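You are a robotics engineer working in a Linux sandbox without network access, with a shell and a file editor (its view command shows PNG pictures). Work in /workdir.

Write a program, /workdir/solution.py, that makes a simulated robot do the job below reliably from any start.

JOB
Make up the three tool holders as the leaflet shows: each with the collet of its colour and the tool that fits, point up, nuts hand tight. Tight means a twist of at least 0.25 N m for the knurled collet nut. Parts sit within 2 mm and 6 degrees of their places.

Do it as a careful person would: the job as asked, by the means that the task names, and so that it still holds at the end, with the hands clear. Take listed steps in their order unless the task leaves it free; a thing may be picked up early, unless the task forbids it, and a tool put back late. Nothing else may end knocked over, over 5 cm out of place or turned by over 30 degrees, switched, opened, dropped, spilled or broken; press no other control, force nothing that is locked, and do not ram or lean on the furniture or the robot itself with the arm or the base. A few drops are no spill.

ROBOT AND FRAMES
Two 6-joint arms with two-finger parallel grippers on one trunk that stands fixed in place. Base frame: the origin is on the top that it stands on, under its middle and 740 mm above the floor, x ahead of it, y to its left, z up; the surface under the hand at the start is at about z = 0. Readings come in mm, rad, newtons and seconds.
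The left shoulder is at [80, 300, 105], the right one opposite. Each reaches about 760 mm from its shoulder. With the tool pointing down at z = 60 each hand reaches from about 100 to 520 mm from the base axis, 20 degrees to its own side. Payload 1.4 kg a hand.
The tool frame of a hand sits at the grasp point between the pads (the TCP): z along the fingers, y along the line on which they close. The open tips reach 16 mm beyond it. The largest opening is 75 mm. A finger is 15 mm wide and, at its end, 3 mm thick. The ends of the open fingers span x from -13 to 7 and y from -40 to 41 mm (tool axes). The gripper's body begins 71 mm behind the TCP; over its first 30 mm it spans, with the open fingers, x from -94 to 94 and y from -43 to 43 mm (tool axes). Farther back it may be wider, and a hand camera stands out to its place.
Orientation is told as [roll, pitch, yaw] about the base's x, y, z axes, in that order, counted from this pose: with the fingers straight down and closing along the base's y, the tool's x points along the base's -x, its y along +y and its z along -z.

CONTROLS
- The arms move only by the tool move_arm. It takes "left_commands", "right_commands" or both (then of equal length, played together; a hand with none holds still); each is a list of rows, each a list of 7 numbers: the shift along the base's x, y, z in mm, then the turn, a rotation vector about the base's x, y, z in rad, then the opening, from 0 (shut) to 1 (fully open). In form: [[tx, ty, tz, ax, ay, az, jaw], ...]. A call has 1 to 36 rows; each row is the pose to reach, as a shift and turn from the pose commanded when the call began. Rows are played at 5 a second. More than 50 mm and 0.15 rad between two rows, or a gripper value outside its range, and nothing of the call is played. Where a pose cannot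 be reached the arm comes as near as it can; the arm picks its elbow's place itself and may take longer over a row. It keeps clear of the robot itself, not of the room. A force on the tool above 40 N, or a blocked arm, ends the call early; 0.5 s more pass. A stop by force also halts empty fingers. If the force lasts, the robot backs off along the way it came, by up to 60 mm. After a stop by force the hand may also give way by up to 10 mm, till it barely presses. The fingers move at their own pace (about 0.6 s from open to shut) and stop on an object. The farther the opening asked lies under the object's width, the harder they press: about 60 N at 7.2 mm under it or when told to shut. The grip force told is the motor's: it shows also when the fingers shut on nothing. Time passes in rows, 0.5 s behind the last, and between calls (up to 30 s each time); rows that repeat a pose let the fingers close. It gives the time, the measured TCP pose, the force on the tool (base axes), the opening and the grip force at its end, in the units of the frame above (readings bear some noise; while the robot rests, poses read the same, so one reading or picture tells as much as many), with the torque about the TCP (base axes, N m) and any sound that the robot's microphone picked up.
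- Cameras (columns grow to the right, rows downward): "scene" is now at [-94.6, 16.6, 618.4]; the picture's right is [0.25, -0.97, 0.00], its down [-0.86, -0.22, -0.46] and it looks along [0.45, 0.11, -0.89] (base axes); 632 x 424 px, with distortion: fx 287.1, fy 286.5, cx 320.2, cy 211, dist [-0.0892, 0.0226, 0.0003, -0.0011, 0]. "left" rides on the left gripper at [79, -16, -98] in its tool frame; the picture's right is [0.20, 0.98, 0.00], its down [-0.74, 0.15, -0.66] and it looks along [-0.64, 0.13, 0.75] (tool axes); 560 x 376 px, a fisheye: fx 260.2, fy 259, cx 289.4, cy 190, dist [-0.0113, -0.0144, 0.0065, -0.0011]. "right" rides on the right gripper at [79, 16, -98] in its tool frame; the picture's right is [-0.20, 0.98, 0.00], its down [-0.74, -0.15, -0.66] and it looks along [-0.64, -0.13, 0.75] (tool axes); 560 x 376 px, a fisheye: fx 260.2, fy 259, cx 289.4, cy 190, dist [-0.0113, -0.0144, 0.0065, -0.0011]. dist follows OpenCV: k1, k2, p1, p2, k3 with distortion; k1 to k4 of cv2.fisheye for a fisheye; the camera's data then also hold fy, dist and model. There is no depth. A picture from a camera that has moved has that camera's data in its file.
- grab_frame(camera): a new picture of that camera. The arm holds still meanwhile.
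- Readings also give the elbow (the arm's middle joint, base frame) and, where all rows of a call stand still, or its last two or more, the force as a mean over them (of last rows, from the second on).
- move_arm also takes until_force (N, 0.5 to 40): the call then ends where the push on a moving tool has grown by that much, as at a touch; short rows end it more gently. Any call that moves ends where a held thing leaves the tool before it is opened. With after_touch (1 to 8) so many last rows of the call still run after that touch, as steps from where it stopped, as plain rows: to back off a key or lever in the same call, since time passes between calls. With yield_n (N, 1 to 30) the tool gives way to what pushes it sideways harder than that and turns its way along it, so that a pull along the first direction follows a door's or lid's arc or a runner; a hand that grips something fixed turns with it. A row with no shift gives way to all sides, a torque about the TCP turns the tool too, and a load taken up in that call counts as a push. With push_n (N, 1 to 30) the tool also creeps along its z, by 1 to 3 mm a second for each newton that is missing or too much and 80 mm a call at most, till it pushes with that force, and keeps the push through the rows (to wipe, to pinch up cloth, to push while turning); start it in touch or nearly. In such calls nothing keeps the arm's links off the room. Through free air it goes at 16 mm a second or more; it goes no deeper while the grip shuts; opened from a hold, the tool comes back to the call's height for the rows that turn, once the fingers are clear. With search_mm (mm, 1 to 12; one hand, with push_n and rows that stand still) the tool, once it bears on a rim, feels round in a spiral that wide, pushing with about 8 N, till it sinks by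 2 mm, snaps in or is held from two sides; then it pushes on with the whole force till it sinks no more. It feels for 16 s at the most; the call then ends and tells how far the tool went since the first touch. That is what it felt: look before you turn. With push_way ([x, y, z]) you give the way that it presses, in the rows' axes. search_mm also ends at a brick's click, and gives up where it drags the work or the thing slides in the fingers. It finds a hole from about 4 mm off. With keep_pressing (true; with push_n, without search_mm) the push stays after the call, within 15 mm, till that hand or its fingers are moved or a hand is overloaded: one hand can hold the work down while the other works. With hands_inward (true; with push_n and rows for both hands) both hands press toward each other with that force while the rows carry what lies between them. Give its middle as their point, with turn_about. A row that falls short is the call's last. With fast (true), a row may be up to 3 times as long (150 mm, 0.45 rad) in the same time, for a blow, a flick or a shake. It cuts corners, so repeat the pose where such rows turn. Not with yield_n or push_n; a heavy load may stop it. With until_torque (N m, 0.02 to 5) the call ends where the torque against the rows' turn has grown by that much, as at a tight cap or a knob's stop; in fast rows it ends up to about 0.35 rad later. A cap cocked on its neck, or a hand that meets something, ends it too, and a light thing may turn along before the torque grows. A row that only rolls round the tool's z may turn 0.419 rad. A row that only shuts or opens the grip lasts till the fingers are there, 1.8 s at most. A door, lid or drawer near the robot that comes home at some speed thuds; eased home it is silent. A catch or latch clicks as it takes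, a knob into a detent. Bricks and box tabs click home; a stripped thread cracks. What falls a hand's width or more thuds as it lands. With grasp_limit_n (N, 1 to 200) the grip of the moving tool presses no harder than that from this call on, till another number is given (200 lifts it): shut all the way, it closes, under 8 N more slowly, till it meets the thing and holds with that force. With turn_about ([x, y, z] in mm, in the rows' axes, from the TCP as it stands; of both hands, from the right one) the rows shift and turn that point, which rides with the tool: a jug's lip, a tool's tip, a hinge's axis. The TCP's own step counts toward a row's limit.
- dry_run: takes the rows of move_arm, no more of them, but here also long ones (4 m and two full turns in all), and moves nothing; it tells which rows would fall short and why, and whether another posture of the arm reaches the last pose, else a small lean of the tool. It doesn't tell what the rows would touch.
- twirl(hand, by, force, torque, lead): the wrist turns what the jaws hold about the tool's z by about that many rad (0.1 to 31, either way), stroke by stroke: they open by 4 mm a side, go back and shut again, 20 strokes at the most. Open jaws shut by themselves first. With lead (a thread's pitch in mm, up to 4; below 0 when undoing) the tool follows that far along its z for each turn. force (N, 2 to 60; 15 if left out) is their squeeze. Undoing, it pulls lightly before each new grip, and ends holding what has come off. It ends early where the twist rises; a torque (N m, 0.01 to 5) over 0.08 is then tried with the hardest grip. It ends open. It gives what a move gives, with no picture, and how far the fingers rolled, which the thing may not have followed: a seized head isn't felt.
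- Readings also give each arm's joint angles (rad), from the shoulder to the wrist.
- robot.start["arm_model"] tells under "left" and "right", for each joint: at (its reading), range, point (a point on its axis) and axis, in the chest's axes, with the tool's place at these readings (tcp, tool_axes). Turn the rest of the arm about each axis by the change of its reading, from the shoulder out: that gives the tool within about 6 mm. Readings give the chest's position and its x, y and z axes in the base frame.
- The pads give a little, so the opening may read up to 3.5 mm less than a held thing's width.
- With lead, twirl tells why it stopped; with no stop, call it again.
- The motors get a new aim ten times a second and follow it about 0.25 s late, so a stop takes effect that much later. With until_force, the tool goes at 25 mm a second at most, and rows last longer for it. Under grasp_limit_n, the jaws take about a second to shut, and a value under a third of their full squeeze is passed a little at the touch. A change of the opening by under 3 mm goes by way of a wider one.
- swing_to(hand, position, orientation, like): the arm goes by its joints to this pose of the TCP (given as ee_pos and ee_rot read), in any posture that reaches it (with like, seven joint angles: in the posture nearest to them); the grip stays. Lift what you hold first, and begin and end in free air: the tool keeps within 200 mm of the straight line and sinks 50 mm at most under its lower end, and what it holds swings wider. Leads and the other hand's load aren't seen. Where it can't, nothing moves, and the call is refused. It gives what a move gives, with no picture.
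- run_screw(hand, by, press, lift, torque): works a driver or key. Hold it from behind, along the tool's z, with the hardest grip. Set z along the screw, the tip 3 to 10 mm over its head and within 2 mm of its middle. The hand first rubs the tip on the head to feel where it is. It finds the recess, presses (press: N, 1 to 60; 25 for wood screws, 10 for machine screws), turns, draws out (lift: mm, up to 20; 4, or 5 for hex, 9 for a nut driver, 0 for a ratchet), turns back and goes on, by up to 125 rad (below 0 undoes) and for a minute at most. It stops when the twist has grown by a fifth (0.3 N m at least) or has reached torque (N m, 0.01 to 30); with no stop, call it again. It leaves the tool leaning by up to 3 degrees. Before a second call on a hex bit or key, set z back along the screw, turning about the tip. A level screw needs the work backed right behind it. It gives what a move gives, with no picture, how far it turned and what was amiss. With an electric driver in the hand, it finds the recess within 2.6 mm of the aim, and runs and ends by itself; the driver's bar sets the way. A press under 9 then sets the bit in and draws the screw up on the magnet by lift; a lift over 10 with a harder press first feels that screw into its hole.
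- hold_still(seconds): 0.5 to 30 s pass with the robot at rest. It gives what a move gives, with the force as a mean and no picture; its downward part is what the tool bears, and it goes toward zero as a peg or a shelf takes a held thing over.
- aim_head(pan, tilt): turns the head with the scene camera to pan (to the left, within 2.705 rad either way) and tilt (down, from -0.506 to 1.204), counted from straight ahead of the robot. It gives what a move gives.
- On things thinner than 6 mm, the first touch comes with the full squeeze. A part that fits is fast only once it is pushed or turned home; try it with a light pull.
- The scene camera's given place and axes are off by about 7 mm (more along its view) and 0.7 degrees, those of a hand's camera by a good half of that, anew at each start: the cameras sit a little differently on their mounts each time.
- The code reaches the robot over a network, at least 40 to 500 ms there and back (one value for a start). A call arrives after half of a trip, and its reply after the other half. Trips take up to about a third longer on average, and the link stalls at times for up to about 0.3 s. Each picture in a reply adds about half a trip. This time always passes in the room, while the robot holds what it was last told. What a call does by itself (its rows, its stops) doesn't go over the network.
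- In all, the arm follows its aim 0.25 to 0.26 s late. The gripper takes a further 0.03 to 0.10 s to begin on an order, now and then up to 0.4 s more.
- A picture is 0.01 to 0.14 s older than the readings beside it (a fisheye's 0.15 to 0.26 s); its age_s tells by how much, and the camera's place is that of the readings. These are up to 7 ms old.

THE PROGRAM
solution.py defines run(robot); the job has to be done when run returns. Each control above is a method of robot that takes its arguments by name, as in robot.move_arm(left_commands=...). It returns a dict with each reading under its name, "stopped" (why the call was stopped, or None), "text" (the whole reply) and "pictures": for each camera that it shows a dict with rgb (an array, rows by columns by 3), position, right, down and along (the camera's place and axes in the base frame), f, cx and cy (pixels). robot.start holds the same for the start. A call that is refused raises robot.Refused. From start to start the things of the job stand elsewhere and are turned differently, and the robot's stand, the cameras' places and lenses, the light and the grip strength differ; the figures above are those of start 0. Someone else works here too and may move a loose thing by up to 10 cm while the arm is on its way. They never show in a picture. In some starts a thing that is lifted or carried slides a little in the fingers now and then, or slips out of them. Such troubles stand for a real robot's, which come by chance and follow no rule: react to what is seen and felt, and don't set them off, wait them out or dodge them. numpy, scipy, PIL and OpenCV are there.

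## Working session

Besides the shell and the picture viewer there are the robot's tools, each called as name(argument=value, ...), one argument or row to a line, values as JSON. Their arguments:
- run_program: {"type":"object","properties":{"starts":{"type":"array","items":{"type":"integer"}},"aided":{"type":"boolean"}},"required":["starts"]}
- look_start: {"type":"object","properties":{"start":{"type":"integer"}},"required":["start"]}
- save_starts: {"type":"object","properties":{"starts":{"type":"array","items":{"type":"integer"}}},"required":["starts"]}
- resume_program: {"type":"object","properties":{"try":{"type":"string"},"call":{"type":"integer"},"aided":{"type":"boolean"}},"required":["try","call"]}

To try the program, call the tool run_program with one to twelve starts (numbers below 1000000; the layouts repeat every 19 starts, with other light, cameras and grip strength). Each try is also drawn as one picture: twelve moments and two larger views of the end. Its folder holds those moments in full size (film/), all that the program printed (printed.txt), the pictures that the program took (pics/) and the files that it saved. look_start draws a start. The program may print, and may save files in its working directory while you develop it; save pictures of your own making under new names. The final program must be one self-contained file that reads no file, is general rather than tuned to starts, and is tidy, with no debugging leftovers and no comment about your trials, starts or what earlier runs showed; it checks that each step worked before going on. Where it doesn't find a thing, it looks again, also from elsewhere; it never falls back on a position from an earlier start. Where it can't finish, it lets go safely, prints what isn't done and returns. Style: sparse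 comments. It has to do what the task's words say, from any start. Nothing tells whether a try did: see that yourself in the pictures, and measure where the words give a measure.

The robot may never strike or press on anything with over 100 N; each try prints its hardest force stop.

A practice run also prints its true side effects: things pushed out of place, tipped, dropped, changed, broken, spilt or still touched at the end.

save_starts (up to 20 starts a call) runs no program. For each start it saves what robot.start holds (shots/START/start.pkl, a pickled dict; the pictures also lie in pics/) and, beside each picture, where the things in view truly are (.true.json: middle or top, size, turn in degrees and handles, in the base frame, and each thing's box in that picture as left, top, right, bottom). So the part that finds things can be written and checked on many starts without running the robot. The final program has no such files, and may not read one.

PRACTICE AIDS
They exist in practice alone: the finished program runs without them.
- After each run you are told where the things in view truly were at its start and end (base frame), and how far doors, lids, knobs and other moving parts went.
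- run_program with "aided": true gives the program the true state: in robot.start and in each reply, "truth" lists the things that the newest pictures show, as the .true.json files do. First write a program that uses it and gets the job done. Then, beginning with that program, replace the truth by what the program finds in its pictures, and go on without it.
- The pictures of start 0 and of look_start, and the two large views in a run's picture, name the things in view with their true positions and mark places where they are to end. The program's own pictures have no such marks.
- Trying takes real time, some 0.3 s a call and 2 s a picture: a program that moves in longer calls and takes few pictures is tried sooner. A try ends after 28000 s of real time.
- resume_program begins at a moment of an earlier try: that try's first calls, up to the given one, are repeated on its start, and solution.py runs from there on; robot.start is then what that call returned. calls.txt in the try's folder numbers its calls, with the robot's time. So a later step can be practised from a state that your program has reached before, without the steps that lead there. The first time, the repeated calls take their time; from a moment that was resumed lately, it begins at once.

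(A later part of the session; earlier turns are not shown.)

```bash
cd /workdir && cat src/d_chain.py src/e_arm.py
```

```text
@cache
def hand_balls(gap, camera_y):
    balls = []
    for z in (14.5, 8, 1, -7, -16, -26, -37, -48, -60):
        near, far, inner, outer = (np.interp(-z, -FINGER[:, 0], FINGER[:, i]) for i in (1, 2, 3, 4))
        r = (outer - inner) / 2
        for x in np.linspace(near - r, far + r, int((near - far) / (r + 4)) + 1):
            balls += [(x, side * (gap / 2 + inner + r), z, 1.25 * r) for side in (-1, 1)]
    wide = max(gap / 2 + 6, 25)
    balls += [(x, y, -80, 18) for x in (-11, -35, -60, -84) for y in np.linspace(-wide, wide, 5)]
    balls += [(-44, 0, -125, 42), (-84, 0, -166, 46), (80, camera_y, -100, 24)]
    balls += [(x, camera_y, z, 14) for x, z in ((55, -113), (35, -122), (15, -131))]
    return np.array(balls, float)


class Chain:
    """An arm's geometry, and a running estimate of how the real hand differs from its readings.

    Joints: yaw, shoulder, elbow, wrist pitch, wrist side, roll.
    Errors: six joint zeros, shift and tilt of the base, sag of four joints, the camera's mount.
    """

    SPREAD = np.r_[np.radians([1, 1, 1, 3, 3, 3]), 14, 14, 8, np.radians([.3, .6, .2, .2, .25, .2]),
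                   3, 3, 3, np.radians([.35] * 3)]
    LEVERS = np.array([400, 400, 350, 220, 170, 90])
    PLAY = np.radians([.15, .06, .06, .1, .12, .15])

    def __init__(self, model, chest):
        used = [0, 1, 3, 4, 5, 6]
        point, axis = np.array(model['point'])[used] + chest, np.array(model['axis'])[used]
        tool = Pose(np.array(model['tcp']) + chest, Rotation.from_matrix(np.array(model['tool_axes']).T).as_matrix())
        wrist = point[5] + axis[5] * ((point[4] - point[5]) @ axis[5])
        self.base = np.r_[point[0, :2], point[1, 2]]
        self.wrist = tool.local(wrist)
        self.links = norm(np.diff([self.base, *point[1:4], wrist], axis=0))
        out = unit((wrist - self.base) * (1, 1, 0))
        sign = np.sign((axis * [UP, *[np.cross(UP, out)] * 3, out, -tool.z]).sum(1))
        spans = np.array(model['range'])[used] - np.array(model['at'])[used, None]
        self.limits = np.sort(self.joints(tool)[:, None] + sign[:, None] * spans)
        self.error = np.zeros(21)
        self.error[13:15] = np.radians([.5, .3])
        self.info = np.diag(self.SPREAD ** -2.)
        self.given_mount, self.trim, self.side = None, Pose(), np.sign(self.base[1])

    def joints(self, pose):
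        offset, upper, fore, hand = self.links
        w = pose(self.wrist) - self.base
        yaw = np.arctan2(w[1], w[0])
        R = rot(-yaw * UP) @ pose.R @ DOWN
        pitch, side, roll = np.arctan2(R[0, 2], R[2, 2]), -np.arcsin(np.clip(R[1, 2], -1, 1)), np.arctan2(*R[1, :2])
        r, z = np.hypot(w[0], w[1]) - offset + hand * np.sin(pitch), w[2] + hand * np.cos(pitch)
        elbow = np.arccos(np.clip((r * r + z * z - upper ** 2 - fore ** 2) / (2 * upper * fore), -1, 1))
        shoulder = np.arctan2(r, z) - np.arctan2(fore * np.sin(elbow), upper + fore * np.cos(elbow))
        return np.array([yaw, shoulder, elbow, pitch + np.pi / 2 - shoulder - elbow, side, roll])

    def skeleton(self, q):
        """Shoulder, elbow, wrist pitch joint and wrist centre."""
        lean = np.array([np.pi / 2, q[1], q[1] + q[2], q[1] + q[2] + q[3] + np.pi / 2])
        steps = self.links[:, None] * (np.sin(lean)[:, None] * heading(q[0]) + np.cos(lean)[:, None] * UP)
        return self.base + np.cumsum(steps, 0)

    def pose(self, q):
        R = rot(q[0] * UP) @ rot((0, q[1] + q[2] + q[3] - np.pi / 2, 0)) @ rot((q[4], 0, 0)) @ rot(q[5] * UP) @ DOWN
        return Pose(self.skeleton(q)[3] - R @ self.wrist, R)

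    def bias(self, q, error):
        weight = self.pose(q)((-35, 0, -100))
        arms = weight - self.skeleton(q)
        levers = np.r_[arms[:3] @ heading(q[0]), -arms[3] @ heading(q[0] + np.pi / 2)] / 100
        return error[:6] + np.r_[0, error[11:15] * (levers - (3, 2.5, 0, 0)), 0]

    def footing(self, error):
        return self.trim @ Pose().moved(error[6:9], (*error[9:11], 0), self.base)

    def mount(self, error=None):
        error = self.error if error is None else error
        return self.given_mount.moved(error[15:18], error[18:21])

    def real(self, q, error=None):
        error = self.error if error is None else error
        return self.footing(error) @ self.pose(q + self.bias(q, error))

    def solve(self, real):
        """Motor angles that bring the real hand to a pose."""
        q = self.joints(self.footing(self.error).inv() @ real)
        return q - self.bias(q - self.error[:6], self.error)

    def slack(self, q):
        """How far the joints stay from their ends, and the elbow from being stretched."""
        return min((q - self.limits[:, 0]).min(), (self.limits[:, 1] - q).min(), (q[2] - .3) / 2)

    def body(self, q, gap):
        """Centres and radii of balls that cover the hand and the arm."""
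        balls = hand_balls(round(gap), -16 * self.side)
        joints = self.footing(self.error)(self.skeleton(q))
        links = np.concatenate([np.linspace(joints[i], joints[i + 1], n)[1:] for i, n in enumerate((7, 7, 3))])[1:]
        return np.r_[self.real(q)(balls[:, :3]), links], np.r_[balls[:, 3], np.full(len(links), 50)]

    def leeway(self, q, gap):
        """How far the hand stays from where the robot would refuse to come nearer to itself."""
        balls = hand_balls(round(gap), -16 * self.side)
        X = self.pose(q)(balls[:, :3])
        shoulder, elbow = self.skeleton(q)[:2]
        upper = np.clip((X - shoulder) @ unit(elbow - shoulder), 0, self.links[1])[:, None] * unit(elbow - shoulder)
        foot = np.abs(X - np.where(X[:, 1:2] * self.side > 0, (1, 1, 0), (1, -1, 0)) * self.base)
        apart = [norm(X - shoulder) - 49, norm(X - shoulder - upper) - 32,
                 norm(np.maximum(foot - (0, 0, 85), 0)) - 49, norm(np.maximum(foot - (30, 88, 55), 0)) - 12]
        return (apart - balls[:, 3]).min()

    def learn(self, residual, covariance):
        before, weight = self.error, np.linalg.inv(covariance)
        for _ in range(2):
            r = residual(self.error)
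            J = np.array([(residual(self.error + d) - r) for d in np.diag(1e-3 * self.SPREAD)]).T / (1e-3 * self.SPREAD)
            info = self.info + J.T @ weight @ J
            self.error = self.error - np.linalg.solve(info, J.T @ weight @ r + self.info @ (self.error - before))
        self.info = info

    def camera_doubt(self, q):
        """Covariances of the camera's pose: from play in the joints, and from the errors' estimate."""
        camera = self.real(q) @ self.mount()
        play = np.array([np.r_[camera.to(self.real(q + d) @ self.mount())] for d in np.diag(self.PLAY)])
        J = np.array([np.r_[camera.to(self.real(q, self.error + d) @ self.mount(self.error + d))]
                      for d in np.diag(1e-3 * self.SPREAD)]).T / (1e-3 * self.SPREAD)
        return play.T @ play + np.diag([.4] * 3 + [.0015] * 3) ** 2, J @ np.linalg.solve(self.info, J.T)


class Trouble(Exception):
    """A step did not work out and has to be tried again."""


class DeadEnd(Trouble):
    """Trying the step again right now would not help."""


class Arm(Chain):
    """Moves one hand. `aim` is the pose last commanded, in the terms of the readings."""

    OPENING = 75.
    FRICTION = np.array([(-5, -9, -16, -7, -4, -4), (5, 9, 6, 7, 4, 4)]) / 1000
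    BACKLASH = np.array([1.5, 0, 0, 0, .5, .7]) / 1000

    def __init__(self, robot, name):
        start = robot.start
        super().__init__(start['arm_model'][name], np.array(start['chest position']))
        self.robot, self.name, self.q = robot, name, np.zeros(6)
        self.note(start)
        self.aim, self.jaw = self.reading, 1.
        self.held, self.hold, self.views, self.shunned = None, None, 0, []
        self.lead, self.rest = self.FRICTION.copy(), self.q

    def note(self, reply):
        self.reply = reply
        get = lambda key: np.array(reply[f'{self.name}_{key}'], float)
        self.reading = Pose(get('ee_pos'), Rotation.from_euler('xyz', get('ee_rot')).as_matrix() @ DOWN)
        self.track(self.reading)
        self.gap, self.force, self.torque = float(get('finger_gap')), get('wrist_force'), get('ft_torque')

    def track(self, reading):
        motors = self.joints(reading)
        self.q = np.clip(self.q, motors - self.BACKLASH, motors + self.BACKLASH)

    @property
    def tool(self):
        return self.real(self.q)

    @property
    def load(self):
        return self.tool @ self.hold

    def play(self, path, gap=None, **options):
        """Runs through motor angles, one set a row; tells whether the torque asked for ended it."""
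        if gap is not None:
            self.jaw = float(np.clip(gap / self.OPENING, 0, 1))
        path = self.paced(path[:1], 40) + path[1:]
        for i in range(0, len(path), 36):
            poses = [self.pose(q) for q in path[i:i + 36]]
            rows = [np.r_[(*self.aim.to(p), self.jaw)].tolist() for p in poses]
            try:
                self.note(self.robot.move_arm(**{self.name + '_commands': rows}, **options))
            except self.robot.Refused as refusal:
                raise Trouble(f'a move was refused: {refusal}')
            stopped = self.reply['stopped'] or ('out of reach' if 'out of reach' in self.reply['text'] else None)
            self.aim = self.reading if stopped else poses[-1]
            if self.held:
                self.held.pose = self.load
                if self.gap < self.held.shape.radius:
                    self.held.lose()
                    self.held = None
                    raise Trouble('it slipped out of the fingers')
            if stopped and 'torque' in stopped and 'until_torque' in options:
                return True
            if stopped:
                raise Trouble(stopped)
        return False

    def paced(self, path, step):
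        """Rows through the given motor angles, each of which moves the hand by about `step` mm at most."""
        path = np.array([self.joints(self.aim), *path])
        poses = [self.pose(q) for q in path]
        moves = [a.to(b) for a, b in zip(poses, poses[1:])]
        time = np.cumsum([0] + [max(norm(shift) / step, norm(turn) / .12, 1e-6) for shift, turn in moves])
        rows = np.linspace(0, time[-1], int(time[-1]) + 2)[1:]
        return list(np.array([np.interp(rows, time, joint) for joint in path.T]).T)

    def straight(self, start, end, step):
        shift, turn = start.to(end)
        count = int(max(norm(shift) / step, norm(turn) / .1)) + 1
        return [self.solve(start.moved(shift * i / count, turn * i / count)) for i in range(1, count + 1)]

    def follow(self, path, gap=None, free=True, **options):
        """Plays a path with each joint led on by as much as friction holds it back."""
        command, at = self.joints(self.aim), self.q
        way, rows = np.full(6, -1), []
        for q in path:
            busy = np.abs(q - at) * self.LEVERS > .2
            way, at = np.where(busy, q > at, way), np.where(busy, q, at)
            command = np.where(busy, q + self.lead[way, range(6)], command)
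            rows.append(command)
        stopped = self.play(rows, gap, **options)
        if free and not stopped:
            moved = np.flatnonzero(way >= 0)
            self.lead[way[moved], moved] = np.clip(command - self.q, -.05, .05)[moved]
        return stopped

    def go(self, pose, step=12, **options):
        return self.follow(self.straight(self.tool, pose, step), **options)

    def settle(self, pose, within=.4, step=12):
        """Moves until the lower end of what is held, or else the grasp point, is where it should be."""
        point = self.hold.p if self.held else np.zeros(3)
        for attempt in range(9):
            self.go(pose, step)
            if norm((self.tool(point) - pose(point)) * (1, 1, .4)) < within * (1 + attempt / 8):
                break

    def lower(self, aim, start, floor, step, push=15):
        """Lowers what is held through the poses `aim(height)`; tells whether it got there without being held up."""
        for height in np.linspace(start, floor, max(round((start - floor) / step), 1) + 1)[1:]:
            before = self.load.p[2]
            self.go(aim(height), 2.7, free=False)
            LOG and print('  sank', self.load.p - (aim(0) @ self.hold).p, self.force)  #D
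            if self.force[2] > push or self.load.p[2] > max(height + 5.5, before - .45 * step):
                return False
        return True

    def grip(self, gap, **options):
        self.play([self.joints(self.aim)] * 2, gap, **options)

    def spans(self, part):
        return abs(self.gap + 1.25 - part.width) < (1 if part.kind == 'tool' else 2.8)

    def picture(self):
        pic = Picture(self.robot.grab_frame(camera=self.name)['pictures'][self.name])
        if self.given_mount is None:
            self.given_mount = self.reading.inv() @ pic.given
        self.track(pic.given @ self.given_mount.inv())
        if self.held is None:
            self.find_mount(pic)
        pic.free[grown(gripper_mask(pic, self.mount(), self.gap), 3)] = 0
        pic.pose = self.tool @ self.mount()
        return pic

    def find_mount(self, pic):
        """Reads the camera's place on the hand from where the fingers show."""
        known = np.linalg.inv(self.info)[16, 16] < .5 ** 2
        start, scale = self.error[15:], self.SPREAD[15:]
        mount = lambda x: self.given_mount.moved(*(start + x * scale).reshape(2, 3))
        edges = finger_edges(pic, self.mount(), self.gap)
        view, outline = lambda x: mount(x).inv(), lambda x: edges
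        fit = (Fit(pic, view, outline, np.zeros(6), (3, 2, 1.5)) if known else
               best_fit(pic, view, outline, 6, 5, (6, 5, 4, 3, 2, 1.5)))
        if fit.score > .6:
            covariance = np.linalg.inv(fit.info / 2 + .01 * np.eye(6)) + .1 ** 2 * np.eye(6)
            self.learn(lambda error: (error[15:] - start) / scale - fit.x, covariance)
```

```bash
cd /workdir && cat src/f_scene.py src/g_plan.py
```

```text
class Thing:
    def __init__(self, name, shape, pose=None):
        self.name, self.shape, self.pose, self.merit = name, shape, pose, 0.

    @property
    def guesses(self):
        """Where it was last seen, if at all, set level on the bench."""
        return [self.pose.moved(-self.pose.p * UP, swing(self.pose.z, UP))] if self.pose else []


class Part(Thing):
    """A collet, tool or nut. `holder` is set while it sits on one, `slot` while it stands in the tool block."""

    def __init__(self, kind, colour=None):
        shape = NUT if kind == 'nut' else (COLLETS if kind == 'collet' else TOOLS)[colour]
        super().__init__(kind if colour is None else f'{kind} for the {colour} holder', shape)
        self.kind, self.colour, self.width = kind, colour, np.ceil(2 * shape.radius)
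        self.tint = colour if kind == 'collet' else dict(red='yellow', blue='pale').get(colour, 'dark')
        self.waist = dict(collet=27, tool=shape.height / 2, nut=9)[kind]
        self.holder = self.slot = self.last = None
        self.turned = 0.

    def lose(self):
        self.last, self.pose, self.holder, self.turned = self.pose or self.last, None, None, 0.

    @property
    def middle(self):
        return self.pose(UP * self.shape.height / 2)


class Sighting:
    """A shape fitted to a picture, from a first pose and within the given freedoms (6 by n)."""

    def __init__(self, pic, shape, pose, freedoms, others=(), pivot=None):
        eye, view = pic.pose.p, pic.pose.inv()
        placed = lambda x: pose.moved(*(freedoms @ x).reshape(2, 3), pivot)
        others = [t for t in others if norm(np.cross(unit(pose.p - eye), t.pose(UP * t.shape.height / 2) - eye))
                  < t.shape.radius + t.shape.height / 2 + shape.radius + shape.height]

        def outline(x):
            edges = shape.edges(placed(x), eye)
            for thing in others:
                edges = edges[~thing.shape.hides(thing.pose, eye, edges.X, .3)]
            return edges.placed(placed(x).inv())

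        self.fit = best_fit(pic, lambda x: view @ placed(x), outline, freedoms.shape[1])
        self.pose, self.score = placed(self.fit.x), self.fit.score


def on_bench(shift, turn=0., rise=2.):
    return np.diag([shift, shift, rise, .004, .004, turn])


def silhouette(pic, pose, pieces):
    mask = np.zeros_like(pic.free)
    for piece in pieces:
        X = pic.pose.local(pose(piece))
        if (X[:, 2] > 5).any():
            fill(mask, pic.lens(X[X[:, 2] > 5]))
    return mask


def paint(pic, part, pose, clear):
    """How well a part's colour fills its outline, and how much of it shows just outside."""
    inside = silhouette(pic, pose, part.shape.pieces(24 if part.kind == 'collet' else -1)) > 0
    width = int(np.sqrt(inside.sum()) / 10) + 1
    around = grown(inside, 2 * width + 1) & ~grown(inside, width) & clear
    tint = pic.tints[part.tint]
    return tint[inside & clear].sum() / ((inside & clear).sum() + 3), tint[around].sum() / (around.sum() + 3)


def peaks(score, floor, apart, most):
    score, found = score.copy(), []
    while len(found) < most and score.max() > floor:
        i, j = np.unravel_index(score.argmax(), score.shape)
        found.append((i, j))
        score[max(i - apart, 0):i + apart + 1, max(j - apart, 0):j + apart + 1] = floor
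    return found


def standing_out(layer, known, inner, outer):
    """Mean of a top view under one stencil less its mean under another, where it is known."""
    spread = lambda image, k: cv2.filter2D(image.astype(np.float32), -1, k.astype(np.float32), borderType=0)
    means = [spread(layer * known, k) / (spread(known, k) + .12 * k.sum()) for k in (inner, outer)]
    return 1.12 * (means[0] - means[1])


class Scene:
    """What is known of the bench."""

    CENTRE, HALF = (310, 0), (400, 850)

    def __init__(self, arms):
        self.arms, self.fixture = arms, None
        self.fixed = [Thing('post', POST_FOOT, Pose()), Thing('post', POST, Pose(R=rot((0, -.44, 0))))]
        self.feet = {arm: Thing('arm', ARM_FOOT, Pose(arm.base * (1, 1, 0))) for arm in arms}
        self.fixed += [Thing('arm plate', ARM_PLATE, foot.pose) for foot in self.feet.values()]
        self.holders, self.ghosts = {}, []
        self.leaflet = Thing('leaflet', LEAFLET)
        self.tool_block, self.collet_block = Thing('tool block', TOOL_BLOCK), Thing('collet block', COLLET_BLOCK)
        self.collets, self.tools = ({c: Part(kind, c) for c in COLOURS} for kind in ('collet', 'tool'))
        self.nuts = [Part('nut') for _ in COLOURS]

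    @property
    def parts(self):
        return [*self.collets.values(), *self.tools.values(), *self.nuts]

    def things(self, *but):
        everything = [*self.fixed, *self.feet.values(), *self.holders.values(), self.leaflet, self.tool_block,
                      self.collet_block, *self.parts]
        return [t for t in everything if t.pose is not None and t not in but]

    def clear_of(self, pic, things):
        mask = np.zeros_like(pic.free)
        for thing in things:
            mask |= silhouette(pic, thing.pose, thing.shape.pieces())
        return (pic.free > 0) & ~grown(mask, 2)

    def hide_arms(self, pic, arms):
        for arm in arms:
            X, r = arm.body(arm.q, arm.gap)
            X = pic.pose.local(X)
            ahead = X[:, 2] > .3 * norm(X)
            X, r = X[ahead], r[ahead] + np.where((r[ahead] < 50) & (not arm.views), 22, 6)
            sizes = norm(pic.lens(X + r[:, None] * unit(np.cross(X, UP))) - pic.lens(X))
            for (u, v), size in zip(pic.lens(X), sizes):
                cv2.circle(pic.free, (int(u), int(v)), int(size) + 1, 0, -1)

    def spots(self, pic, tint, radius, heights, clear, centre, half):
        """Places where something round of that colour seems to be."""
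        step = max(2., radius / 7)
        places = grid(centre, half, step)
        pixels = [pic.project(places + UP * z) for z in heights]
        seen = [sample(clear.astype(np.uint8), uv, cv2.INTER_NEAREST) > 0 for uv in pixels]
        layer = np.min([np.where(s, sample(pic.tints[tint], uv), 1) for s, uv in zip(seen, pixels)], 0)
        n = int(1.6 * radius / step) + 1
        r = norm(grid((0, 0), n * step, step))
        score = standing_out(layer, np.any(seen, 0), r < radius, (r > radius + 3) & (r < n * step))
        return [places[ij] for ij in peaks(score, .25, int(1.5 * radius / step), 10)]

    def slabs(self, pic, height, inner, outer, angles, clear, centre, half, most):
        """Poses at which a pale patch matches stencils, given as (x from, x to, half length)."""
        places = grid(centre, half, 5)
        uv = pic.project(places + UP * height)
        layer, known = sample(pic.tints['pale'], uv), sample(clear.astype(np.uint8), uv, cv2.INTER_NEAREST)
        cells, scores = grid((0, 0), 5 * (int(np.hypot(outer[0], outer[2]) / 5) + 1), 5), []
        for a in angles:
            x, y, _ = np.moveaxis(cells @ rot(UP * a), -1, 0)
            within = [(x > x0) & (x < x1) & (np.abs(y) < h) for x0, x1, h in (inner, outer)]
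            scores.append(standing_out(layer, known, within[0], within[1] & ~within[0]))
        best = np.argmax(scores, 0)
        return [Pose(places[ij], rot(UP * angles[best[ij]])) for ij in peaks(np.max(scores, 0), .4, 10, most)]

    def find_fixture(self, pic):
        bands = [self.spots(pic, c, 10, (70,), pic.free > 0, self.CENTRE, self.HALF) for c in COLOURS]
        bands = [(p + 14 * unit((p - pic.pose.p) * (1, 1, 0)), i) for i, spots in enumerate(bands) for p in spots]
        guesses = []
        for (a, i), (b, j) in combinations(bands, 2):
            apart, turn = norm(a - b), np.arctan((b - a)[0] / ((a - b)[1] + 1e-9))
            middles = [a, b] if abs(apart - 100) < 16 else [(a + b) / 2] if abs(apart - 200) < 18 else []
            guesses += [Pose(middle, rot(UP * turn)) for middle in middles if i != j]
        given, best = pic.pose, 100
        for guess in guesses:
            placed = lambda x: guess.moved(x[:3] * 8, UP * x[3] * .03)
            fit = best_fit(pic, lambda x: given.inv() @ placed(x),
                           lambda x: fixture_edges(Pose(), placed(x).local(given.p)), 4)
            ring = Edges.circle(70 * UP, 16.5, 3).X
            ring = ring[ring[:, 0] < -8]
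            seen = np.array([[sample(pic.tints[c], pic.project(pose(ring))).mean() for c in COLOURS]
                             for pose in holder_poses(placed(fit.x))])
            order = max(permutations(range(3)), key=lambda order: seen[range(3), order].sum())
            if fit.score > .58 and fit.count > best and np.median(seen[range(3), order]) > .25:
                best, found, colours = fit.count, placed(fit.x), [COLOURS[i] for i in order]
        if best == 100:
            return False
        self.fixture = Pose(found.p * (1, 1, 0), found.R)
        poses = holder_poses(self.fixture)
        self.holders = {c: Thing(f'{c} holder', HOLDER, pose) for c, pose in zip(colours, poses)}
        self.fixed += [Thing('plate', PLATE, self.fixture)] + [Thing('lug', LUG, p @ Pose((34, 0, 0))) for p in poses]
        return True

    def register(self, pic, doubt, extra=()):
        """Corrects a picture's pose by the fixture; gives the result's covariance if it worked."""
        guess, wide = pic.pose, np.sqrt(np.trace(doubt[3:, 3:]))
        others = [t for t in self.things() if isinstance(t, Part) or t is self.tool_block] + list(extra)
        root = 1.5 * np.linalg.cholesky(doubt)
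        camera = lambda x: guess.moved(*(root @ x).reshape(2, 3))

        def outline(x):
            eye = camera(x).p
            edges = fixture_edges(self.fixture, eye)
            for thing in others:
                edges = edges[~thing.shape.hides(thing.pose, eye, edges.X, 1)]
            return edges

        effort = (4, (7, 6, 5, 4, 3, 2, 1.5, 1.5)) if wide > .03 else (1, (4, 3, 2, 1.5, 1.5))
        fit = best_fit(pic, lambda x: camera(x).inv(), outline, 6, *effort)
        pic.fit = fit  #D
        if fit.score > .45 and fit.count > 80:
            pic.pose = camera(fit.x)
            return root @ np.linalg.inv(fit.info / 4 + .05 * np.eye(6)) @ root.T

    def find_leaflet(self, pic):
        guesses = self.slabs(pic, 0, (0, 25, 210), (-25, 25, 235), np.arange(-1.2, 1.2, .05), pic.free > 0,
                             self.CENTRE, self.HALF, 3)
        leaflet = self.leaflet
        fits = [Sighting(pic, LEAFLET, g, on_bench(15, .04, 4)) for g in guesses + leaflet.guesses]
        fits = [f for f in fits if f.score > .5 and f.fit.count > max(40, .8 * leaflet.merit)]
        if fits:
            best = max(fits, key=lambda f: f.fit.count)
            leaflet.pose, leaflet.merit = best.pose, max(leaflet.merit, best.fit.count)

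    def slot_tints(self, pic, block):
        """For each slot of a tool block at that pose, how much it looks like each tool."""
        seen = []
        for slot in TOOL_SLOTS:
            uv = pic.project(block(slot + UP * np.arange(28., 62, 2)[:, None]))
            seen.append([(sample(pic.tints[t.tint], uv) * pic.shows(uv)).mean() for t in self.tools.values()])
        return np.array(seen)

    def find_blocks(self, pic, centre=CENTRE, half=HALF):
        others = self.things(self.tool_block, self.collet_block, *self.tools.values())
        clear = self.clear_of(pic, [t for t in others if not isinstance(t, Part)])
        guesses = self.slabs(pic, 18, (-28, 28, 85), (-48, 48, 107), np.arange(-1.55, 1.6, .1), clear, centre, half, 4)
        known = self.tool_block.guesses + self.collet_block.guesses
        fits = [Sighting(pic, shape, guess, on_bench(8, .06), others)
                for guess in known + guesses for shape in (TOOL_BLOCK, COLLET_BLOCK) if self.in_reach(guess.p)]
        full, empty = (sorted((f for f in some if min(f.fit.share(0), f.fit.share(1)) > .45 and f.fit.count > 30),
                              key=lambda f: -f.fit.count) for some in (fits[::2], fits[1::2]))
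        empty = [f for f in empty if f.fit.share(2) > .6]
        if empty:
            self.collet_block.pose = empty[0].pose
        full = [f for f in full if all(norm(f.pose.p - g.p) > 50 for g in self.collet_block.guesses)]
        return any(self.set_tool_block(pic, f.pose) for f in full)

    def set_tool_block(self, pic, pose):
        """Takes a new pose for the tool block, unless it is far from the old one and the tools don't show in it."""
        before, seen = self.tool_block.pose, self.slot_tints(pic, pose)
        if before and pose.R[:, 0] @ before.R[:, 0] < 0:
            pose, seen = pose.moved(turn=UP * np.pi), seen[::-1]
        jump = norm(pose(TOOL_SLOTS) - before(TOOL_SLOTS)).max() if before else np.inf
        slots = [tool.slot for tool in self.tools.values()]
        if before is None or jump > 130 and None not in slots:
            slots = max(permutations(range(3)), key=lambda order: seen[order, range(3)] @ (2, 1, .2))
        elif jump > 130:
            return False
        if jump > 20 and any(seen[slot, i] < .3 for i, slot in enumerate(slots[:2]) if slot is not None):
            return False
        self.tool_block.pose = pose
        for tool, slot in zip(self.tools.values(), slots):
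            if slot is not None:
                tool.slot, tool.pose = slot, Pose(pose(TOOL_SLOTS[slot]))
        return True

    @property
    def in_block(self):
        return [tool for tool in self.tools.values() if tool.slot is not None]

    def in_reach(self, place):
        return min(norm(place - foot.pose.p) for foot in self.feet.values()) < 640

    def sightings(self, pic, part, centre=CENTRE, half=HALF):
        """Where parts like this one show on the bench, the best first."""
        others = self.things(*(p for p in self.parts if p.shape is part.shape and p.holder is None))
        alike = [t for t in others if t in self.holders.values() or getattr(t, 'tint', None) == part.tint]
        clear = self.clear_of(pic, others if part.tint == 'dark' else alike)
        radius, heights = (20, (3, 19)) if part.kind == 'nut' else (12, (27, 32))
        found = []
        places = self.spots(pic, part.tint, radius, heights, clear, centre, half)
        places += [g.p for p in self.loose(self.parts) if p.shape is part.shape for g in p.guesses
                   if all(norm(g.p - place) > 5 for place in places)]
        for place in filter(self.in_reach, places):
            seen = Sighting(pic, part.shape, Pose(place), on_bench(5), others)
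            inside, outside = paint(pic, part, seen.pose, clear)
            uv = pic.project(Edges.circle(place, 45, 6).X)
            bench = sample(pic.tints['bench'], uv)[sample(clear.astype(np.uint8), uv, cv2.INTER_NEAREST) > 0]
            room = min(t.shape.distance(t.pose, [seen.pose(10 * UP)])[0] for t in others)
            seen.merit = seen.score + inside - outside - .3 * sum(norm(seen.pose.p - p) < 15 for p in self.ghosts)
            seen.why = np.array([seen.score, inside, outside, bench.sum() / (len(bench) + 1), room, seen.fit.count])  #D
            if seen.score > .45 and inside - outside > .45 and bench.sum() > .3 * len(bench) + 1 and room > 4:
                found += [seen] * int(seen.merit > .9)
        found.sort(key=lambda seen: -seen.merit)
        return [s for i, s in enumerate(found) if all(norm(s.pose.p - t.pose.p) > 30 for t in found[:i])]

    def free_places(self, part, near):
        """Open places on the bench, the best first."""
        places = grid(near, 240, 20)
        points = places.reshape(-1, 3)
        room = np.min([t.shape.distance(t.pose, points + 10 * UP) for t in self.things(part)], 0)
        merit = np.where((room > 45) & (points[:, 0] > 90), np.minimum(room, 90) - .25 * norm(points - near), -999)
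        return [places[ij] for ij in peaks(merit.reshape(places.shape[:2]), -999, 3, 8)]

    def doubt(self, part):
        """Forgets where a part is, and trusts later sightings at that place less."""
        self.ghosts.append(part.pose.p)
        part.lose()

    def loose(self, parts):
        return [p for p in parts if p.holder is None and all(p is not arm.held for arm in self.arms)]

    def notice(self, pic, centre=CENTRE, half=HALF):
        """Updates the places of the loose things from a picture, and gives the parts that it shows."""
        shown = self.in_block if self.find_blocks(pic, centre, half) else []
        for group in [*([c] for c in self.collets.values()), self.nuts]:
            loose = self.loose(group)
            found = self.sightings(pic, loose[0], centre, half)[:len(loose)] if loose else []
            apart = np.array([[150 if p.pose is None else norm(s.pose.p - p.pose.p) for s in found] for p in loose])
            for i, j in zip(*linear_sum_assignment(np.sqrt(apart))) if found else ():
                if apart[i, j] <= 150 or found[j].merit > loose[i].merit:
                    loose[i].pose, loose[i].merit = found[j].pose, found[j].merit
                    shown.append(loose[i])
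        return shown


SPINS = np.radians(np.arange(-180, 180, 12))


def stance(arm, yaw, radius, height, pitch=0.):
    place = arm.base * (1, 1, 0) + radius * heading(yaw) + height * UP
    return arm.solve(Pose(place, rot(yaw * UP) @ rot((0, -pitch, 0)) @ DOWN))


def hold_of(part, tilt):
    """Pose of a part in the tool frame, when the fingers meet its axis at an angle."""
    R = DOWN @ rot((0, tilt, 0))
    pad = np.array([-3., 0, 4] if part.kind == 'nut' else [-1., 0, 8])
    lowest = (([(7.2, 0, 16), (-4.7, 0, 16)] - pad) @ R[:, 2]).min()
    tips = dict(nut=3.5, collet=17, tool=part.shape.height - 29)[part.kind]
    return Pose(pad - (tips - lowest) * R[:, 2], R)


def hand_at(place, spin, hold):
    return place @ Pose(R=rot(spin * UP)) @ hold.inv()


class Room:
    """The free space of one arm, while the other one is at rest. The hand stays high until the tools are found."""

    def __init__(self, scene, arm, gap, skip=()):
        self.arm, self.gap = arm, gap
        self.things = scene.things(scene.feet[arm], arm.held, *skip)
        self.centres = np.array([t.pose(UP * t.shape.height / 2) for t in self.things])
        self.sizes = np.array([np.hypot(t.shape.radius, t.shape.height / 2) for t in self.things])
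        other, = (a for a in scene.arms if a is not arm)
        self.other = other.body(other.rest, other.gap)
        self.load, self.floor = np.zeros((0, 4)), 0 if scene.tool_block.pose else 95

    def at(self, q):
        """Least distance to anything; the fingertips may come nearer than the rest."""
        X, r = self.arm.body(q, self.gap)
        r = r + np.clip(.7 * (r - 6), 0, np.where(r < 20, 9, 5))
        least = min(self.arm.leeway(q, self.gap), 4 * (X[:, 2] - r - self.floor * (r < 55)).min())
        X, r = np.r_[X, self.arm.real(q)(self.load[:, :3])], np.r_[r, self.load[:, 3]]
        least = min(least, (norm(X[:, None] - self.other[0]) - r[:, None] - self.other[1]).min() - 10, 60)
        bounds = (norm(X[:, None] - self.centres) - r[:, None]).min(0) - self.sizes
        for i in np.argsort(bounds):
            if bounds[i] < least:
                thing = self.things[i]
                least = min(least, (thing.shape.distance(thing.pose, X) - r).min())
        return least

    def cost(self, poses):
        """How awkward it is to take these poses one after another; infinite if the arm can't."""
        qs = []
        for pose in poses:
            qs.append(self.arm.solve(pose))
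            if self.arm.slack(qs[-1]) < .04 or abs(qs[-1][4]) > 1.2:
                return np.inf
        room = min(map(self.at, qs))
        if room < 1:
            return np.inf
        slack, side, roll = min(map(self.arm.slack, qs)), *np.abs(qs).max(0)[4:]
        failed = sum(2 * ramp(norm(turn), .8, 0) for shift, turn in map(poses[0].to, self.arm.shunned)
                     if norm(shift) < 20)
        return 3 * ramp(room, 20, 0) ** 2 + 1.5 * ramp(slack, .2, .04) ** 2 + .5 * side ** 2 + .1 * roll ** 2 + failed

    def hidden(self, point, eye, grow):
        near = norm(np.cross(self.centres - eye, unit(point - eye))) < self.sizes + grow
        return any(t.shape.distance(t.pose, [point])[0] > grow + 2 and t.shape.hides(t.pose, eye, [point], grow)[0]
                   for t in compress(self.things, near))

    def vantage(self, point, distance, dislike, margin):
        """Motor angles from which the hand's camera has a good view of a point."""
        arm, options = self.arm, []
        for spin, pitch, far in product(SPINS, (0, .2, .45, .7), (.85, 1, 1.25, 1.6, 2.2)):
            R = rot(spin * UP) @ rot((0, -pitch, 0)) @ DOWN
            eye = point - far * distance * R @ (-.39, 0, .92)
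            q = arm.solve(Pose(eye - R @ (79, 0, -98), R))
            if arm.slack(q) > .04 and abs(q[4]) < 1.1:
                options.append((2 * abs(np.log(far)) + .2 * q[4] ** 2 + .05 * q[5] ** 2 + dislike(q, eye), q, eye))
        for _, q, eye in sorted(options, key=lambda option: option[0]):
            if self.at(q) > margin and not self.hidden(point, eye, 13):
                return q
        raise Trouble('there is no place to look from')

    def route(self, start, end, margin):
        """Motor angles along a free way between two postures; a load is kept upright if it can be."""
        arm = self.arm

        def upright(q):
            pose = arm.real(q)
            return arm.solve(pose.moved(turn=swing((pose @ arm.hold).z, UP)))

        manners = [(np.copy, margin, 300), (np.copy, margin / 2, 600)]
        if arm.held:
            shape = arm.held.shape
            heights = np.linspace(min(shape.radius, 11), shape.height - min(shape.radius, 11), 6)
            self.load = np.c_[arm.hold(heights[:, None] * UP), np.full(6, 1.1 * shape.radius)]
            if max(angle((arm.real(q) @ arm.hold).z, UP) for q in (start, end)) < .12:
                manners.insert(0, (upright, .8 * margin, 200))
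        for manner in manners:
            if path := self.connect(start, end, *manner):
                return path
        raise Trouble('there is no free way for the arm')

    def connect(self, start, end, posture, margin, tries):
        arm, ends = self.arm, [(q, self.at(q) - 2) for q in (start, end)]
        span = lambda a, b: norm((b - a) * arm.LEVERS)
        steps = lambda a, b: np.linspace(a, b, int(span(a, b) / 18) + 2)[1:]
        slack = min(.02, arm.slack(start) - .01)

        def allowed(q):
            return arm.slack(q) > slack and self.at(q) > min(margin, *(room + .12 * span(q, e) for e, room in ends))

        free = lambda a, b: all(allowed(posture(q)) for q in [*steps(a, b)[::-4], *steps(a, b)])
        chance, high = np.random.default_rng(0), stance(arm, 0, 250, 260, .75)
        trees, whole = ([[start]], [[end]]), [start, end] if free(start, end) else None
        for i in range(tries):
            if whole:
                return [posture(q) for a, b in zip(whole, whole[1:]) for q in steps(a, b)][:-1] + [end]
            mine, theirs = trees[i % 2], trees[1 - i % 2]
            path = mine[0 if i < 12 else chance.integers(len(mine))]
            q = path[-1] + (high - path[-1]) * (0, 1, 1, 1, 1, 1) * ((i // 2 + 1) / 6 if i < 12 else chance.random())
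            q = posture(q + chance.normal(size=6) * (.3, .25, .3, .3, .2, .6) * (i >= 12) * chance.random())
            if free(path[-1], q):
                mine.append(path + [q])
                for back in sorted(theirs, key=lambda back: span(back[-1], q))[:3]:
                    if not whole and free(q, back[-1]):
                        whole = (mine[-1] + back[::-1])[::-1 if i % 2 else 1]
```

```bash
cd /workdir && cat src/h_rig.py; sed -n 1,200p src/i_job.py
```

```text
class Rig:
    """The robot at its bench: looks, and moves one arm at a time through free space."""

    HEAD_DOUBT = np.diag([5, 5, 10, .009, .009, .009]) ** 2

    def __init__(self, robot):
        self.robot = robot
        self.arms = [Arm(robot, name) for name in HANDS]
        self.scene = Scene(self.arms)

    def other(self, arm):
        return self.arms[arm is self.arms[0]]

    def look(self, arm):
        """Takes a picture by hand; where it shows the fixture, the arm learns where it really is."""
        trim, arm.trim = arm.trim, Pose()
        pic = arm.picture()
        self.scene.hide_arms(pic, [self.other(arm)])
        play, doubt = arm.camera_doubt(arm.q)
        covariance = self.scene.register(pic, play + doubt)
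        if covariance is None:
            arm.trim, pic.pose = trim, trim @ pic.pose
        else:
            arm.learn(lambda error: np.r_[pic.pose.to(arm.real(arm.q, error) @ arm.mount(error))], play + covariance)
            arm.trim = pic.pose @ (arm.tool @ arm.mount()).inv()
            arm.views += 1
        pic.anchored = covariance is not None
        return pic

    def glance(self, data=None):
        """Brings the scene up to date from the head's camera."""
        scene, pic = self.scene, Picture(data or self.robot.grab_frame(camera='scene')['pictures']['scene'])
        scene.hide_arms(pic, self.arms)
        if scene.fixture or scene.find_fixture(pic):
            scene.register(pic, self.HEAD_DOUBT)
            scene.find_leaflet(pic)
            scene.notice(pic)
        return pic

    def travel(self, arm, q, gap=None):
        self.park(self.other(arm))
        self.drive(arm, q, gap)

    def drive(self, arm, q, gap=None):
        room = Room(self.scene, arm, max(gap or 0, arm.gap))
        path = room.route(arm.joints(arm.aim), q, 25 if arm.views else 45)
        arm.trim, arm.lead = Pose(), arm.FRICTION.copy()
        arm.play(arm.paced(path, 28 if arm.held else 38) + [q], gap)

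    def park(self, arm):
        if norm(arm.rest - arm.q) > .15:
            self.drive(arm, arm.rest)

    def stand_back(self):
        for arm in self.arms:
            self.park(arm)

    def view(self, arm, point, dislike=lambda q, eye: 0):
        room = Room(self.scene, arm, arm.OPENING)
        self.travel(arm, room.vantage(point, 210, dislike, 25 if arm.views else 45), arm.OPENING)
        return self.look(arm)

    def calibrate(self, arm):
        """Looks at the fixture with the wrist bent in different ways."""
        nearest = min((h.pose.p for h in self.scene.holders.values()), key=lambda p: norm(p - arm.base))
        for wrist in ((0, 0, 0), (-.3, .5, 1.2), (-1.1, 0, 0), (-.3, -.5, -1.2), (-.5, 0, 0), (0, 0, .6), (0, 0, -.6)):
            if arm.views < 4:
                pic = self.view(arm, nearest + 60 * UP, lambda q, eye: norm((q[3:] - wrist) * (3, 2, 1)))
                if pic.anchored:
                    self.scene.notice(pic)
        if arm.views < 2:
            raise Trouble(f'the {arm.name} camera does not find the fixture')

    def survey(self):
        scene = self.scene
        self.glance(self.robot.start['pictures']['scene'])
        for pan, tilt in ((0, 1.), (-.4, .9), (.4, .9), (0, 1.2)):
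            if not (scene.fixture and scene.leaflet.pose):
                self.robot.aim_head(pan=pan, tilt=tilt)
                self.glance()
        if not scene.fixture:
            raise Trouble('the holders are not to be seen')
        self.robot.aim_head(pan=0, tilt=1.05)
        for arm in self.arms:
            self.calibrate(arm)
            arm.rest = stance(arm, 1.5 * arm.side, 230, 230, .55)
            self.park(arm)
        self.search(scene.tools['red'])

    def search(self, part):
        """Looks for a part from one place after another, beginning where it was last."""
        scene = self.scene
        places = [arm.base * (1, 1, 0) + r * heading(a * arm.side) for r, a in
                  ((160, .7), (330, .7), (240, 1.7), (300, -.2), (230, -1.1), (450, -.5), (480, .2))
                  for arm in self.arms[::-1]]
        if part.last:
            places = sorted([part.last.p * (1, 1, 0)] + places, key=lambda p: norm(p - part.last.p))
        self.stand_back()
        for place in places:
            self.glance()
            if part.pose is None:
                with suppress(Trouble):
                    scene.notice(self.view(min(self.arms, key=lambda arm: norm(arm.base - place)), place + 15 * UP))
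            if part.pose:
                return
        raise DeadEnd(f'the {part.name} is nowhere to be seen')


class Target:
    """Where a part is to go: its pose there, from how far above it comes, and what it may touch."""

    def __init__(self, pose, rise=40., skip=()):
        self.pose, self.rise, self.skip = pose, rise, skip


class Job(Rig):
    TILTS = (.2, 0, .35, .5, -.2, .65, -.4, .8, 1.)
    NUDGES = [(sign * x, sign * y, 0) for x, y in ((0, 0), (.4, 0), (1.2, 0), (0, .8), (2.4, 0), (3.8, 0))
              for sign in (1, -1)]
    TWIST = .6

    def __init__(self, robot):
        super().__init__(robot)
        self.tight, self.troubles = set(), {}

    def stack(self, colour):
        return [self.scene.holders[colour], *(p for p in self.scene.parts if p.holder == colour)]

    def on(self, colour, kind):
        return next((p for p in self.scene.parts if (p.holder, p.kind) == (colour, kind)), None)

    def over(self, colour, height):
        return Pose(self.scene.holders[colour].pose.p + height * UP)

    def seat(self, kind, colour):
        stack = self.stack(colour)
        top = max(t.pose.p[2] + t.shape.height for t in stack)
        return Target(self.over(colour, SEATS[kind]), top + (26 if kind == 'tool' else 16) - SEATS[kind], stack)

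    def access(self, arm, part, hold, target):
        """The cost and the spin of the best way down to a target with that hold."""
        room = Room(self.scene, arm, part.width + 16, [part, *target.skip])
        grasps = [hand_at(target.pose, spin, hold) for spin in SPINS]
        costs = [room.cost([g.moved(f * target.rise * UP) for f in (0, 1, .5)]) for g in grasps]
        waist, best = target.pose(UP * min(part.shape.height - 8, 28)), (np.inf, 0.)
        for cost, i in sorted(zip(costs, range(len(costs)))):
            if cost < best[0]:
                eyes = [grasps[i](arm.given_mount.p) + rise * UP for rise in (0, target.rise)]
                best = min(best, (cost + sum(room.hidden(waist, eye, 4) for eye in eyes), SPINS[i]))
        return best

    def plan(self, part, start, target):
        """The cost, arm, hold and spin of the best pick from which the part can go to the target."""
        best = np.inf, None, None, None
        for tilt, arm in product(self.TILTS, self.arms):
            hold, cost = hold_of(part, tilt), 2 * (tilt - .15) ** 2
            if cost < best[0]:
                cost += self.access(arm, part, hold, target)[0]
            if cost < best[0]:
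                more, spin = self.access(arm, part, hold, Target(start))
                if cost + more < best[0]:
                    best = cost + more, arm, hold, spin
        return best

    def fetch(self, part, seat):
        """Picks a part up for its seat, by way of a free place on the bench where that is easier."""
        cost, *pick = self.plan(part, part.pose, seat)
        stop = None
        for place in self.scene.free_places(part, (240, 0, 0))[:4] if part.kind != 'tool' else ():
            if cost > 1.5:
                first, second = self.plan(part, part.pose, Target(Pose(place))), self.plan(part, Pose(place), seat)
                if first[0] + second[0] + 1 < cost:
                    cost, pick, stop = first[0] + second[0] + 1, first[1:], Target(Pose(place))
        if cost == np.inf:
            self.scene.doubt(part)
            raise Trouble('it is out of reach')
        LOG and print('PLAN', part.name, cost, pick[0].name, angle(pick[1].z, -UP), pick[2], part.pose.p, stop and stop.pose.p)  #D
        self.pick(part, *pick)
        if stop:
            self.set_down(pick[0], stop)

    def set_down(self, arm, target):
        part = arm.held
        spin = self.access(arm, part, arm.hold, target)[1]
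        at = lambda rise: hand_at(target.pose.moved(rise * UP), spin, arm.hold)
        self.travel(arm, arm.solve(at(40)))
        self.regard(arm)
        arm.settle(at(7), 1.5, 8)
        arm.go(at(-4), 2, free=False)
        self.release(arm)
        part.pose = Pose(part.pose.p * (1, 1, 0) + target.pose.p * UP, target.pose.R)
        arm.go(at(40), 8, free=False)

    def measure(self, pic, part, shift):
        """Fits a part that rests somewhere near its known pose, and tells whether it shows there."""
        scene, start, rise = self.scene, Pose(part.pose.p * (1, 1, 0)), .5
        if part in scene.in_block:
            level, = scene.tool_block.guesses
            block = Sighting(pic, TOOL_BLOCK, level, on_bench(3, .03, .25), scene.things(scene.tool_block))
            if block.score > .4:
                scene.set_tool_block(pic, block.pose)
            start, shift, rise = part.pose, .5, .05
        seen = Sighting(pic, part.shape, start, on_bench(shift, rise=rise), scene.things(part))
        LOG and print('measure', part.name, seen.score, seen.pose.p - start.p, LOG.off(part, seen.pose))  #D
        if seen.score > .3:
            part.pose = seen.pose
        return seen.score > .3 or part in scene.in_block and block.score > .4

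    def pick(self, part, arm, hold, spin):
        scene, expected, gap = self.scene, part.pose, part.width + 16
        at = lambda rise: hand_at(Pose(part.pose.p + rise * UP, expected.R), spin, hold)
        arm.shunned.append(at(0))
        self.travel(arm, arm.solve(at(40)), gap)
        if part not in scene.notice(self.look(arm), expected.p, 170):
            scene.doubt(part)
            raise Trouble('it is not where it was')
        arm.shunned.pop()
        if norm(part.pose.p - expected.p) > 18 or Room(scene, arm, gap, [part]).cost([at(0), at(20)]) == np.inf:
            raise Trouble('it stands elsewhere')
        try:
            arm.settle(at(35), 1.5)
            arm.settle(at(4), 1.5, 8)
            if not self.measure(self.look(arm), part, 3):
                raise Trouble('it is not where it was')
            arm.settle(at(0), .7)
            arm.grip(0)
            if not arm.spans(part):
                raise Trouble('the fingers did not close on it')
            self.measure(self.look(arm), part, 1.5)
        except Trouble:
            arm.shunned.append(at(0))
            arm.grip(gap)
            arm.go(arm.tool.moved(max(at(40).p[2] - arm.tool.p[2], 2) * UP), free=False)
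            raise
        arm.held, arm.hold, part.slot = part, arm.tool.inv() @ part.pose @ Pose(R=rot(spin * UP)), None
        arm.go(arm.tool.moved(44 * UP), 5, free=False)
        self.regard(arm)

    def regard(self, arm):
        """Looks where the hand is and how the part sits in it. A tool's slide shows too faintly; it is felt."""
        part, pic = arm.held, self.look(arm)
        pose, pad, side, none = arm.load, arm.tool(6 * UP), arm.tool.R[:, 1], np.zeros(3)
        ray = unit(pose.p - pic.pose.p)
        across = np.c_[np.r_[.4 * side, none], np.r_[.4 * np.cross(ray, side), none], np.r_[none, .01 * ray]]
        fitted = lambda guess: Sighting(pic, part.shape, guess, across, self.scene.things(part), pad)
        if part.kind == 'tool':
            pic.free &= self.scene.clear_of(pic, [t for colour in COLOURS for t in self.stack(colour)])
        best = fitted(pose)
        while part.kind != 'tool':
            guesses = [best.pose.moved(-by * best.pose.z) for by in range(-4, 21, 2)]
            guesses += [best.pose.moved(turn=by * side, about=best.pose(UP * part.waist))
                        for by in np.arange(-.8, .81, .1) if best.score < .4]
            other = max(map(fitted, guesses), key=lambda seen: seen.score)
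            if other.score < best.score + .08:
                break
            best = other
        LOG and print('regard', best.score, (pose.inv() @ best.pose).p, 'SLID' * bool(norm(pose.p - best.pose.p) > 1.8), LOG.off(part, best.pose))  #D
        part.pose, arm.hold = best.pose, arm.tool.inv() @ best.pose

    def touch(self, arm, height):
        """The held part bears on a face at that height: it has slid, or its distance from the camera was misjudged."""
        load, eye = arm.load, (arm.tool @ arm.mount()).p
        end = eye + (load.p - eye) * (height - eye[2]) / (load.p[2] - eye[2])
        if arm.held.kind == 'tool' and load.p[2] > height + 2:
            end = load((height - load.p[2]) * UP)
        gripped = load(load.local(arm.tool(6 * UP)) * UP)
        LOG and print('touch', end - load.p, 'SLID' * bool(load.p[2] > height + 2))  #D
        arm.hold = arm.tool.inv() @ load.moved(end - load.p, swing(load.z, gripped - end))

    def put(self, arm, colour):
        """Lowers the held part into its seat; where it catches on the rim, tries again a little to the side."""
        part, target = arm.held, self.seat(arm.held.kind, colour)
        mouth, high = MOUTHS[part.kind], SEATS[part.kind] + target.rise
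        within, entered, floor = dict(collet=(.8, 91, 81), tool=(.45, 101, 79), nut=(.6, 97, 90))[part.kind]
        cost, spin = self.access(arm, part, arm.hold, target)
        if cost == np.inf:
            self.put_away(arm)
            raise Trouble('the holder is out of reach with this hold')
        at = lambda height: hand_at(self.over(colour, height), spin, arm.hold)
        self.travel(arm, arm.solve(at(high)))
        self.regard(arm)
        arm.settle(at(high), 1.5)
        hover = mouth + (16 if part.kind == 'tool' else 3)
        try:
            for attempt, nudge in enumerate(self.NUDGES):
                aim = lambda height: at(height).moved(rot(spin * UP) @ nudge)
                astray = lambda: norm((arm.load.p - (aim(0) @ arm.hold).p)[:2])
                for _ in range(3):
                    arm.settle(aim(hover), within, 6)
                    self.regard(arm)
                    if astray() < 1.6 * within:
                        break
                LOG and print('hover', nudge, arm.load.p - self.over(colour, 0).p, arm.force)  #D
                if part.kind != 'collet':
                    arm.lower(aim, hover, floor, 8)
                elif arm.lower(aim, hover, entered, 3, 4 + attempt / 2):  # pressed on the rim, it would swing
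                    arm.lower(aim, entered, floor, 8)
                if arm.load.p[2] < entered and astray() < 7:
                    break
                if part.kind != 'nut' and arm.load.p[2] > mouth - 6 and astray() < 4:
                    self.touch(arm, mouth - .3)
                hover = mouth + 3
                arm.go(arm.tool.moved(UP * max(hover + 1 - arm.load.p[2], 2)), 4, free=False)
            else:
                raise Trouble('it does not go in')
        except Trouble:
            if arm.held:
                arm.go(arm.tool.moved(UP * max(high - arm.load.p[2], 2)), 6, free=False)
```

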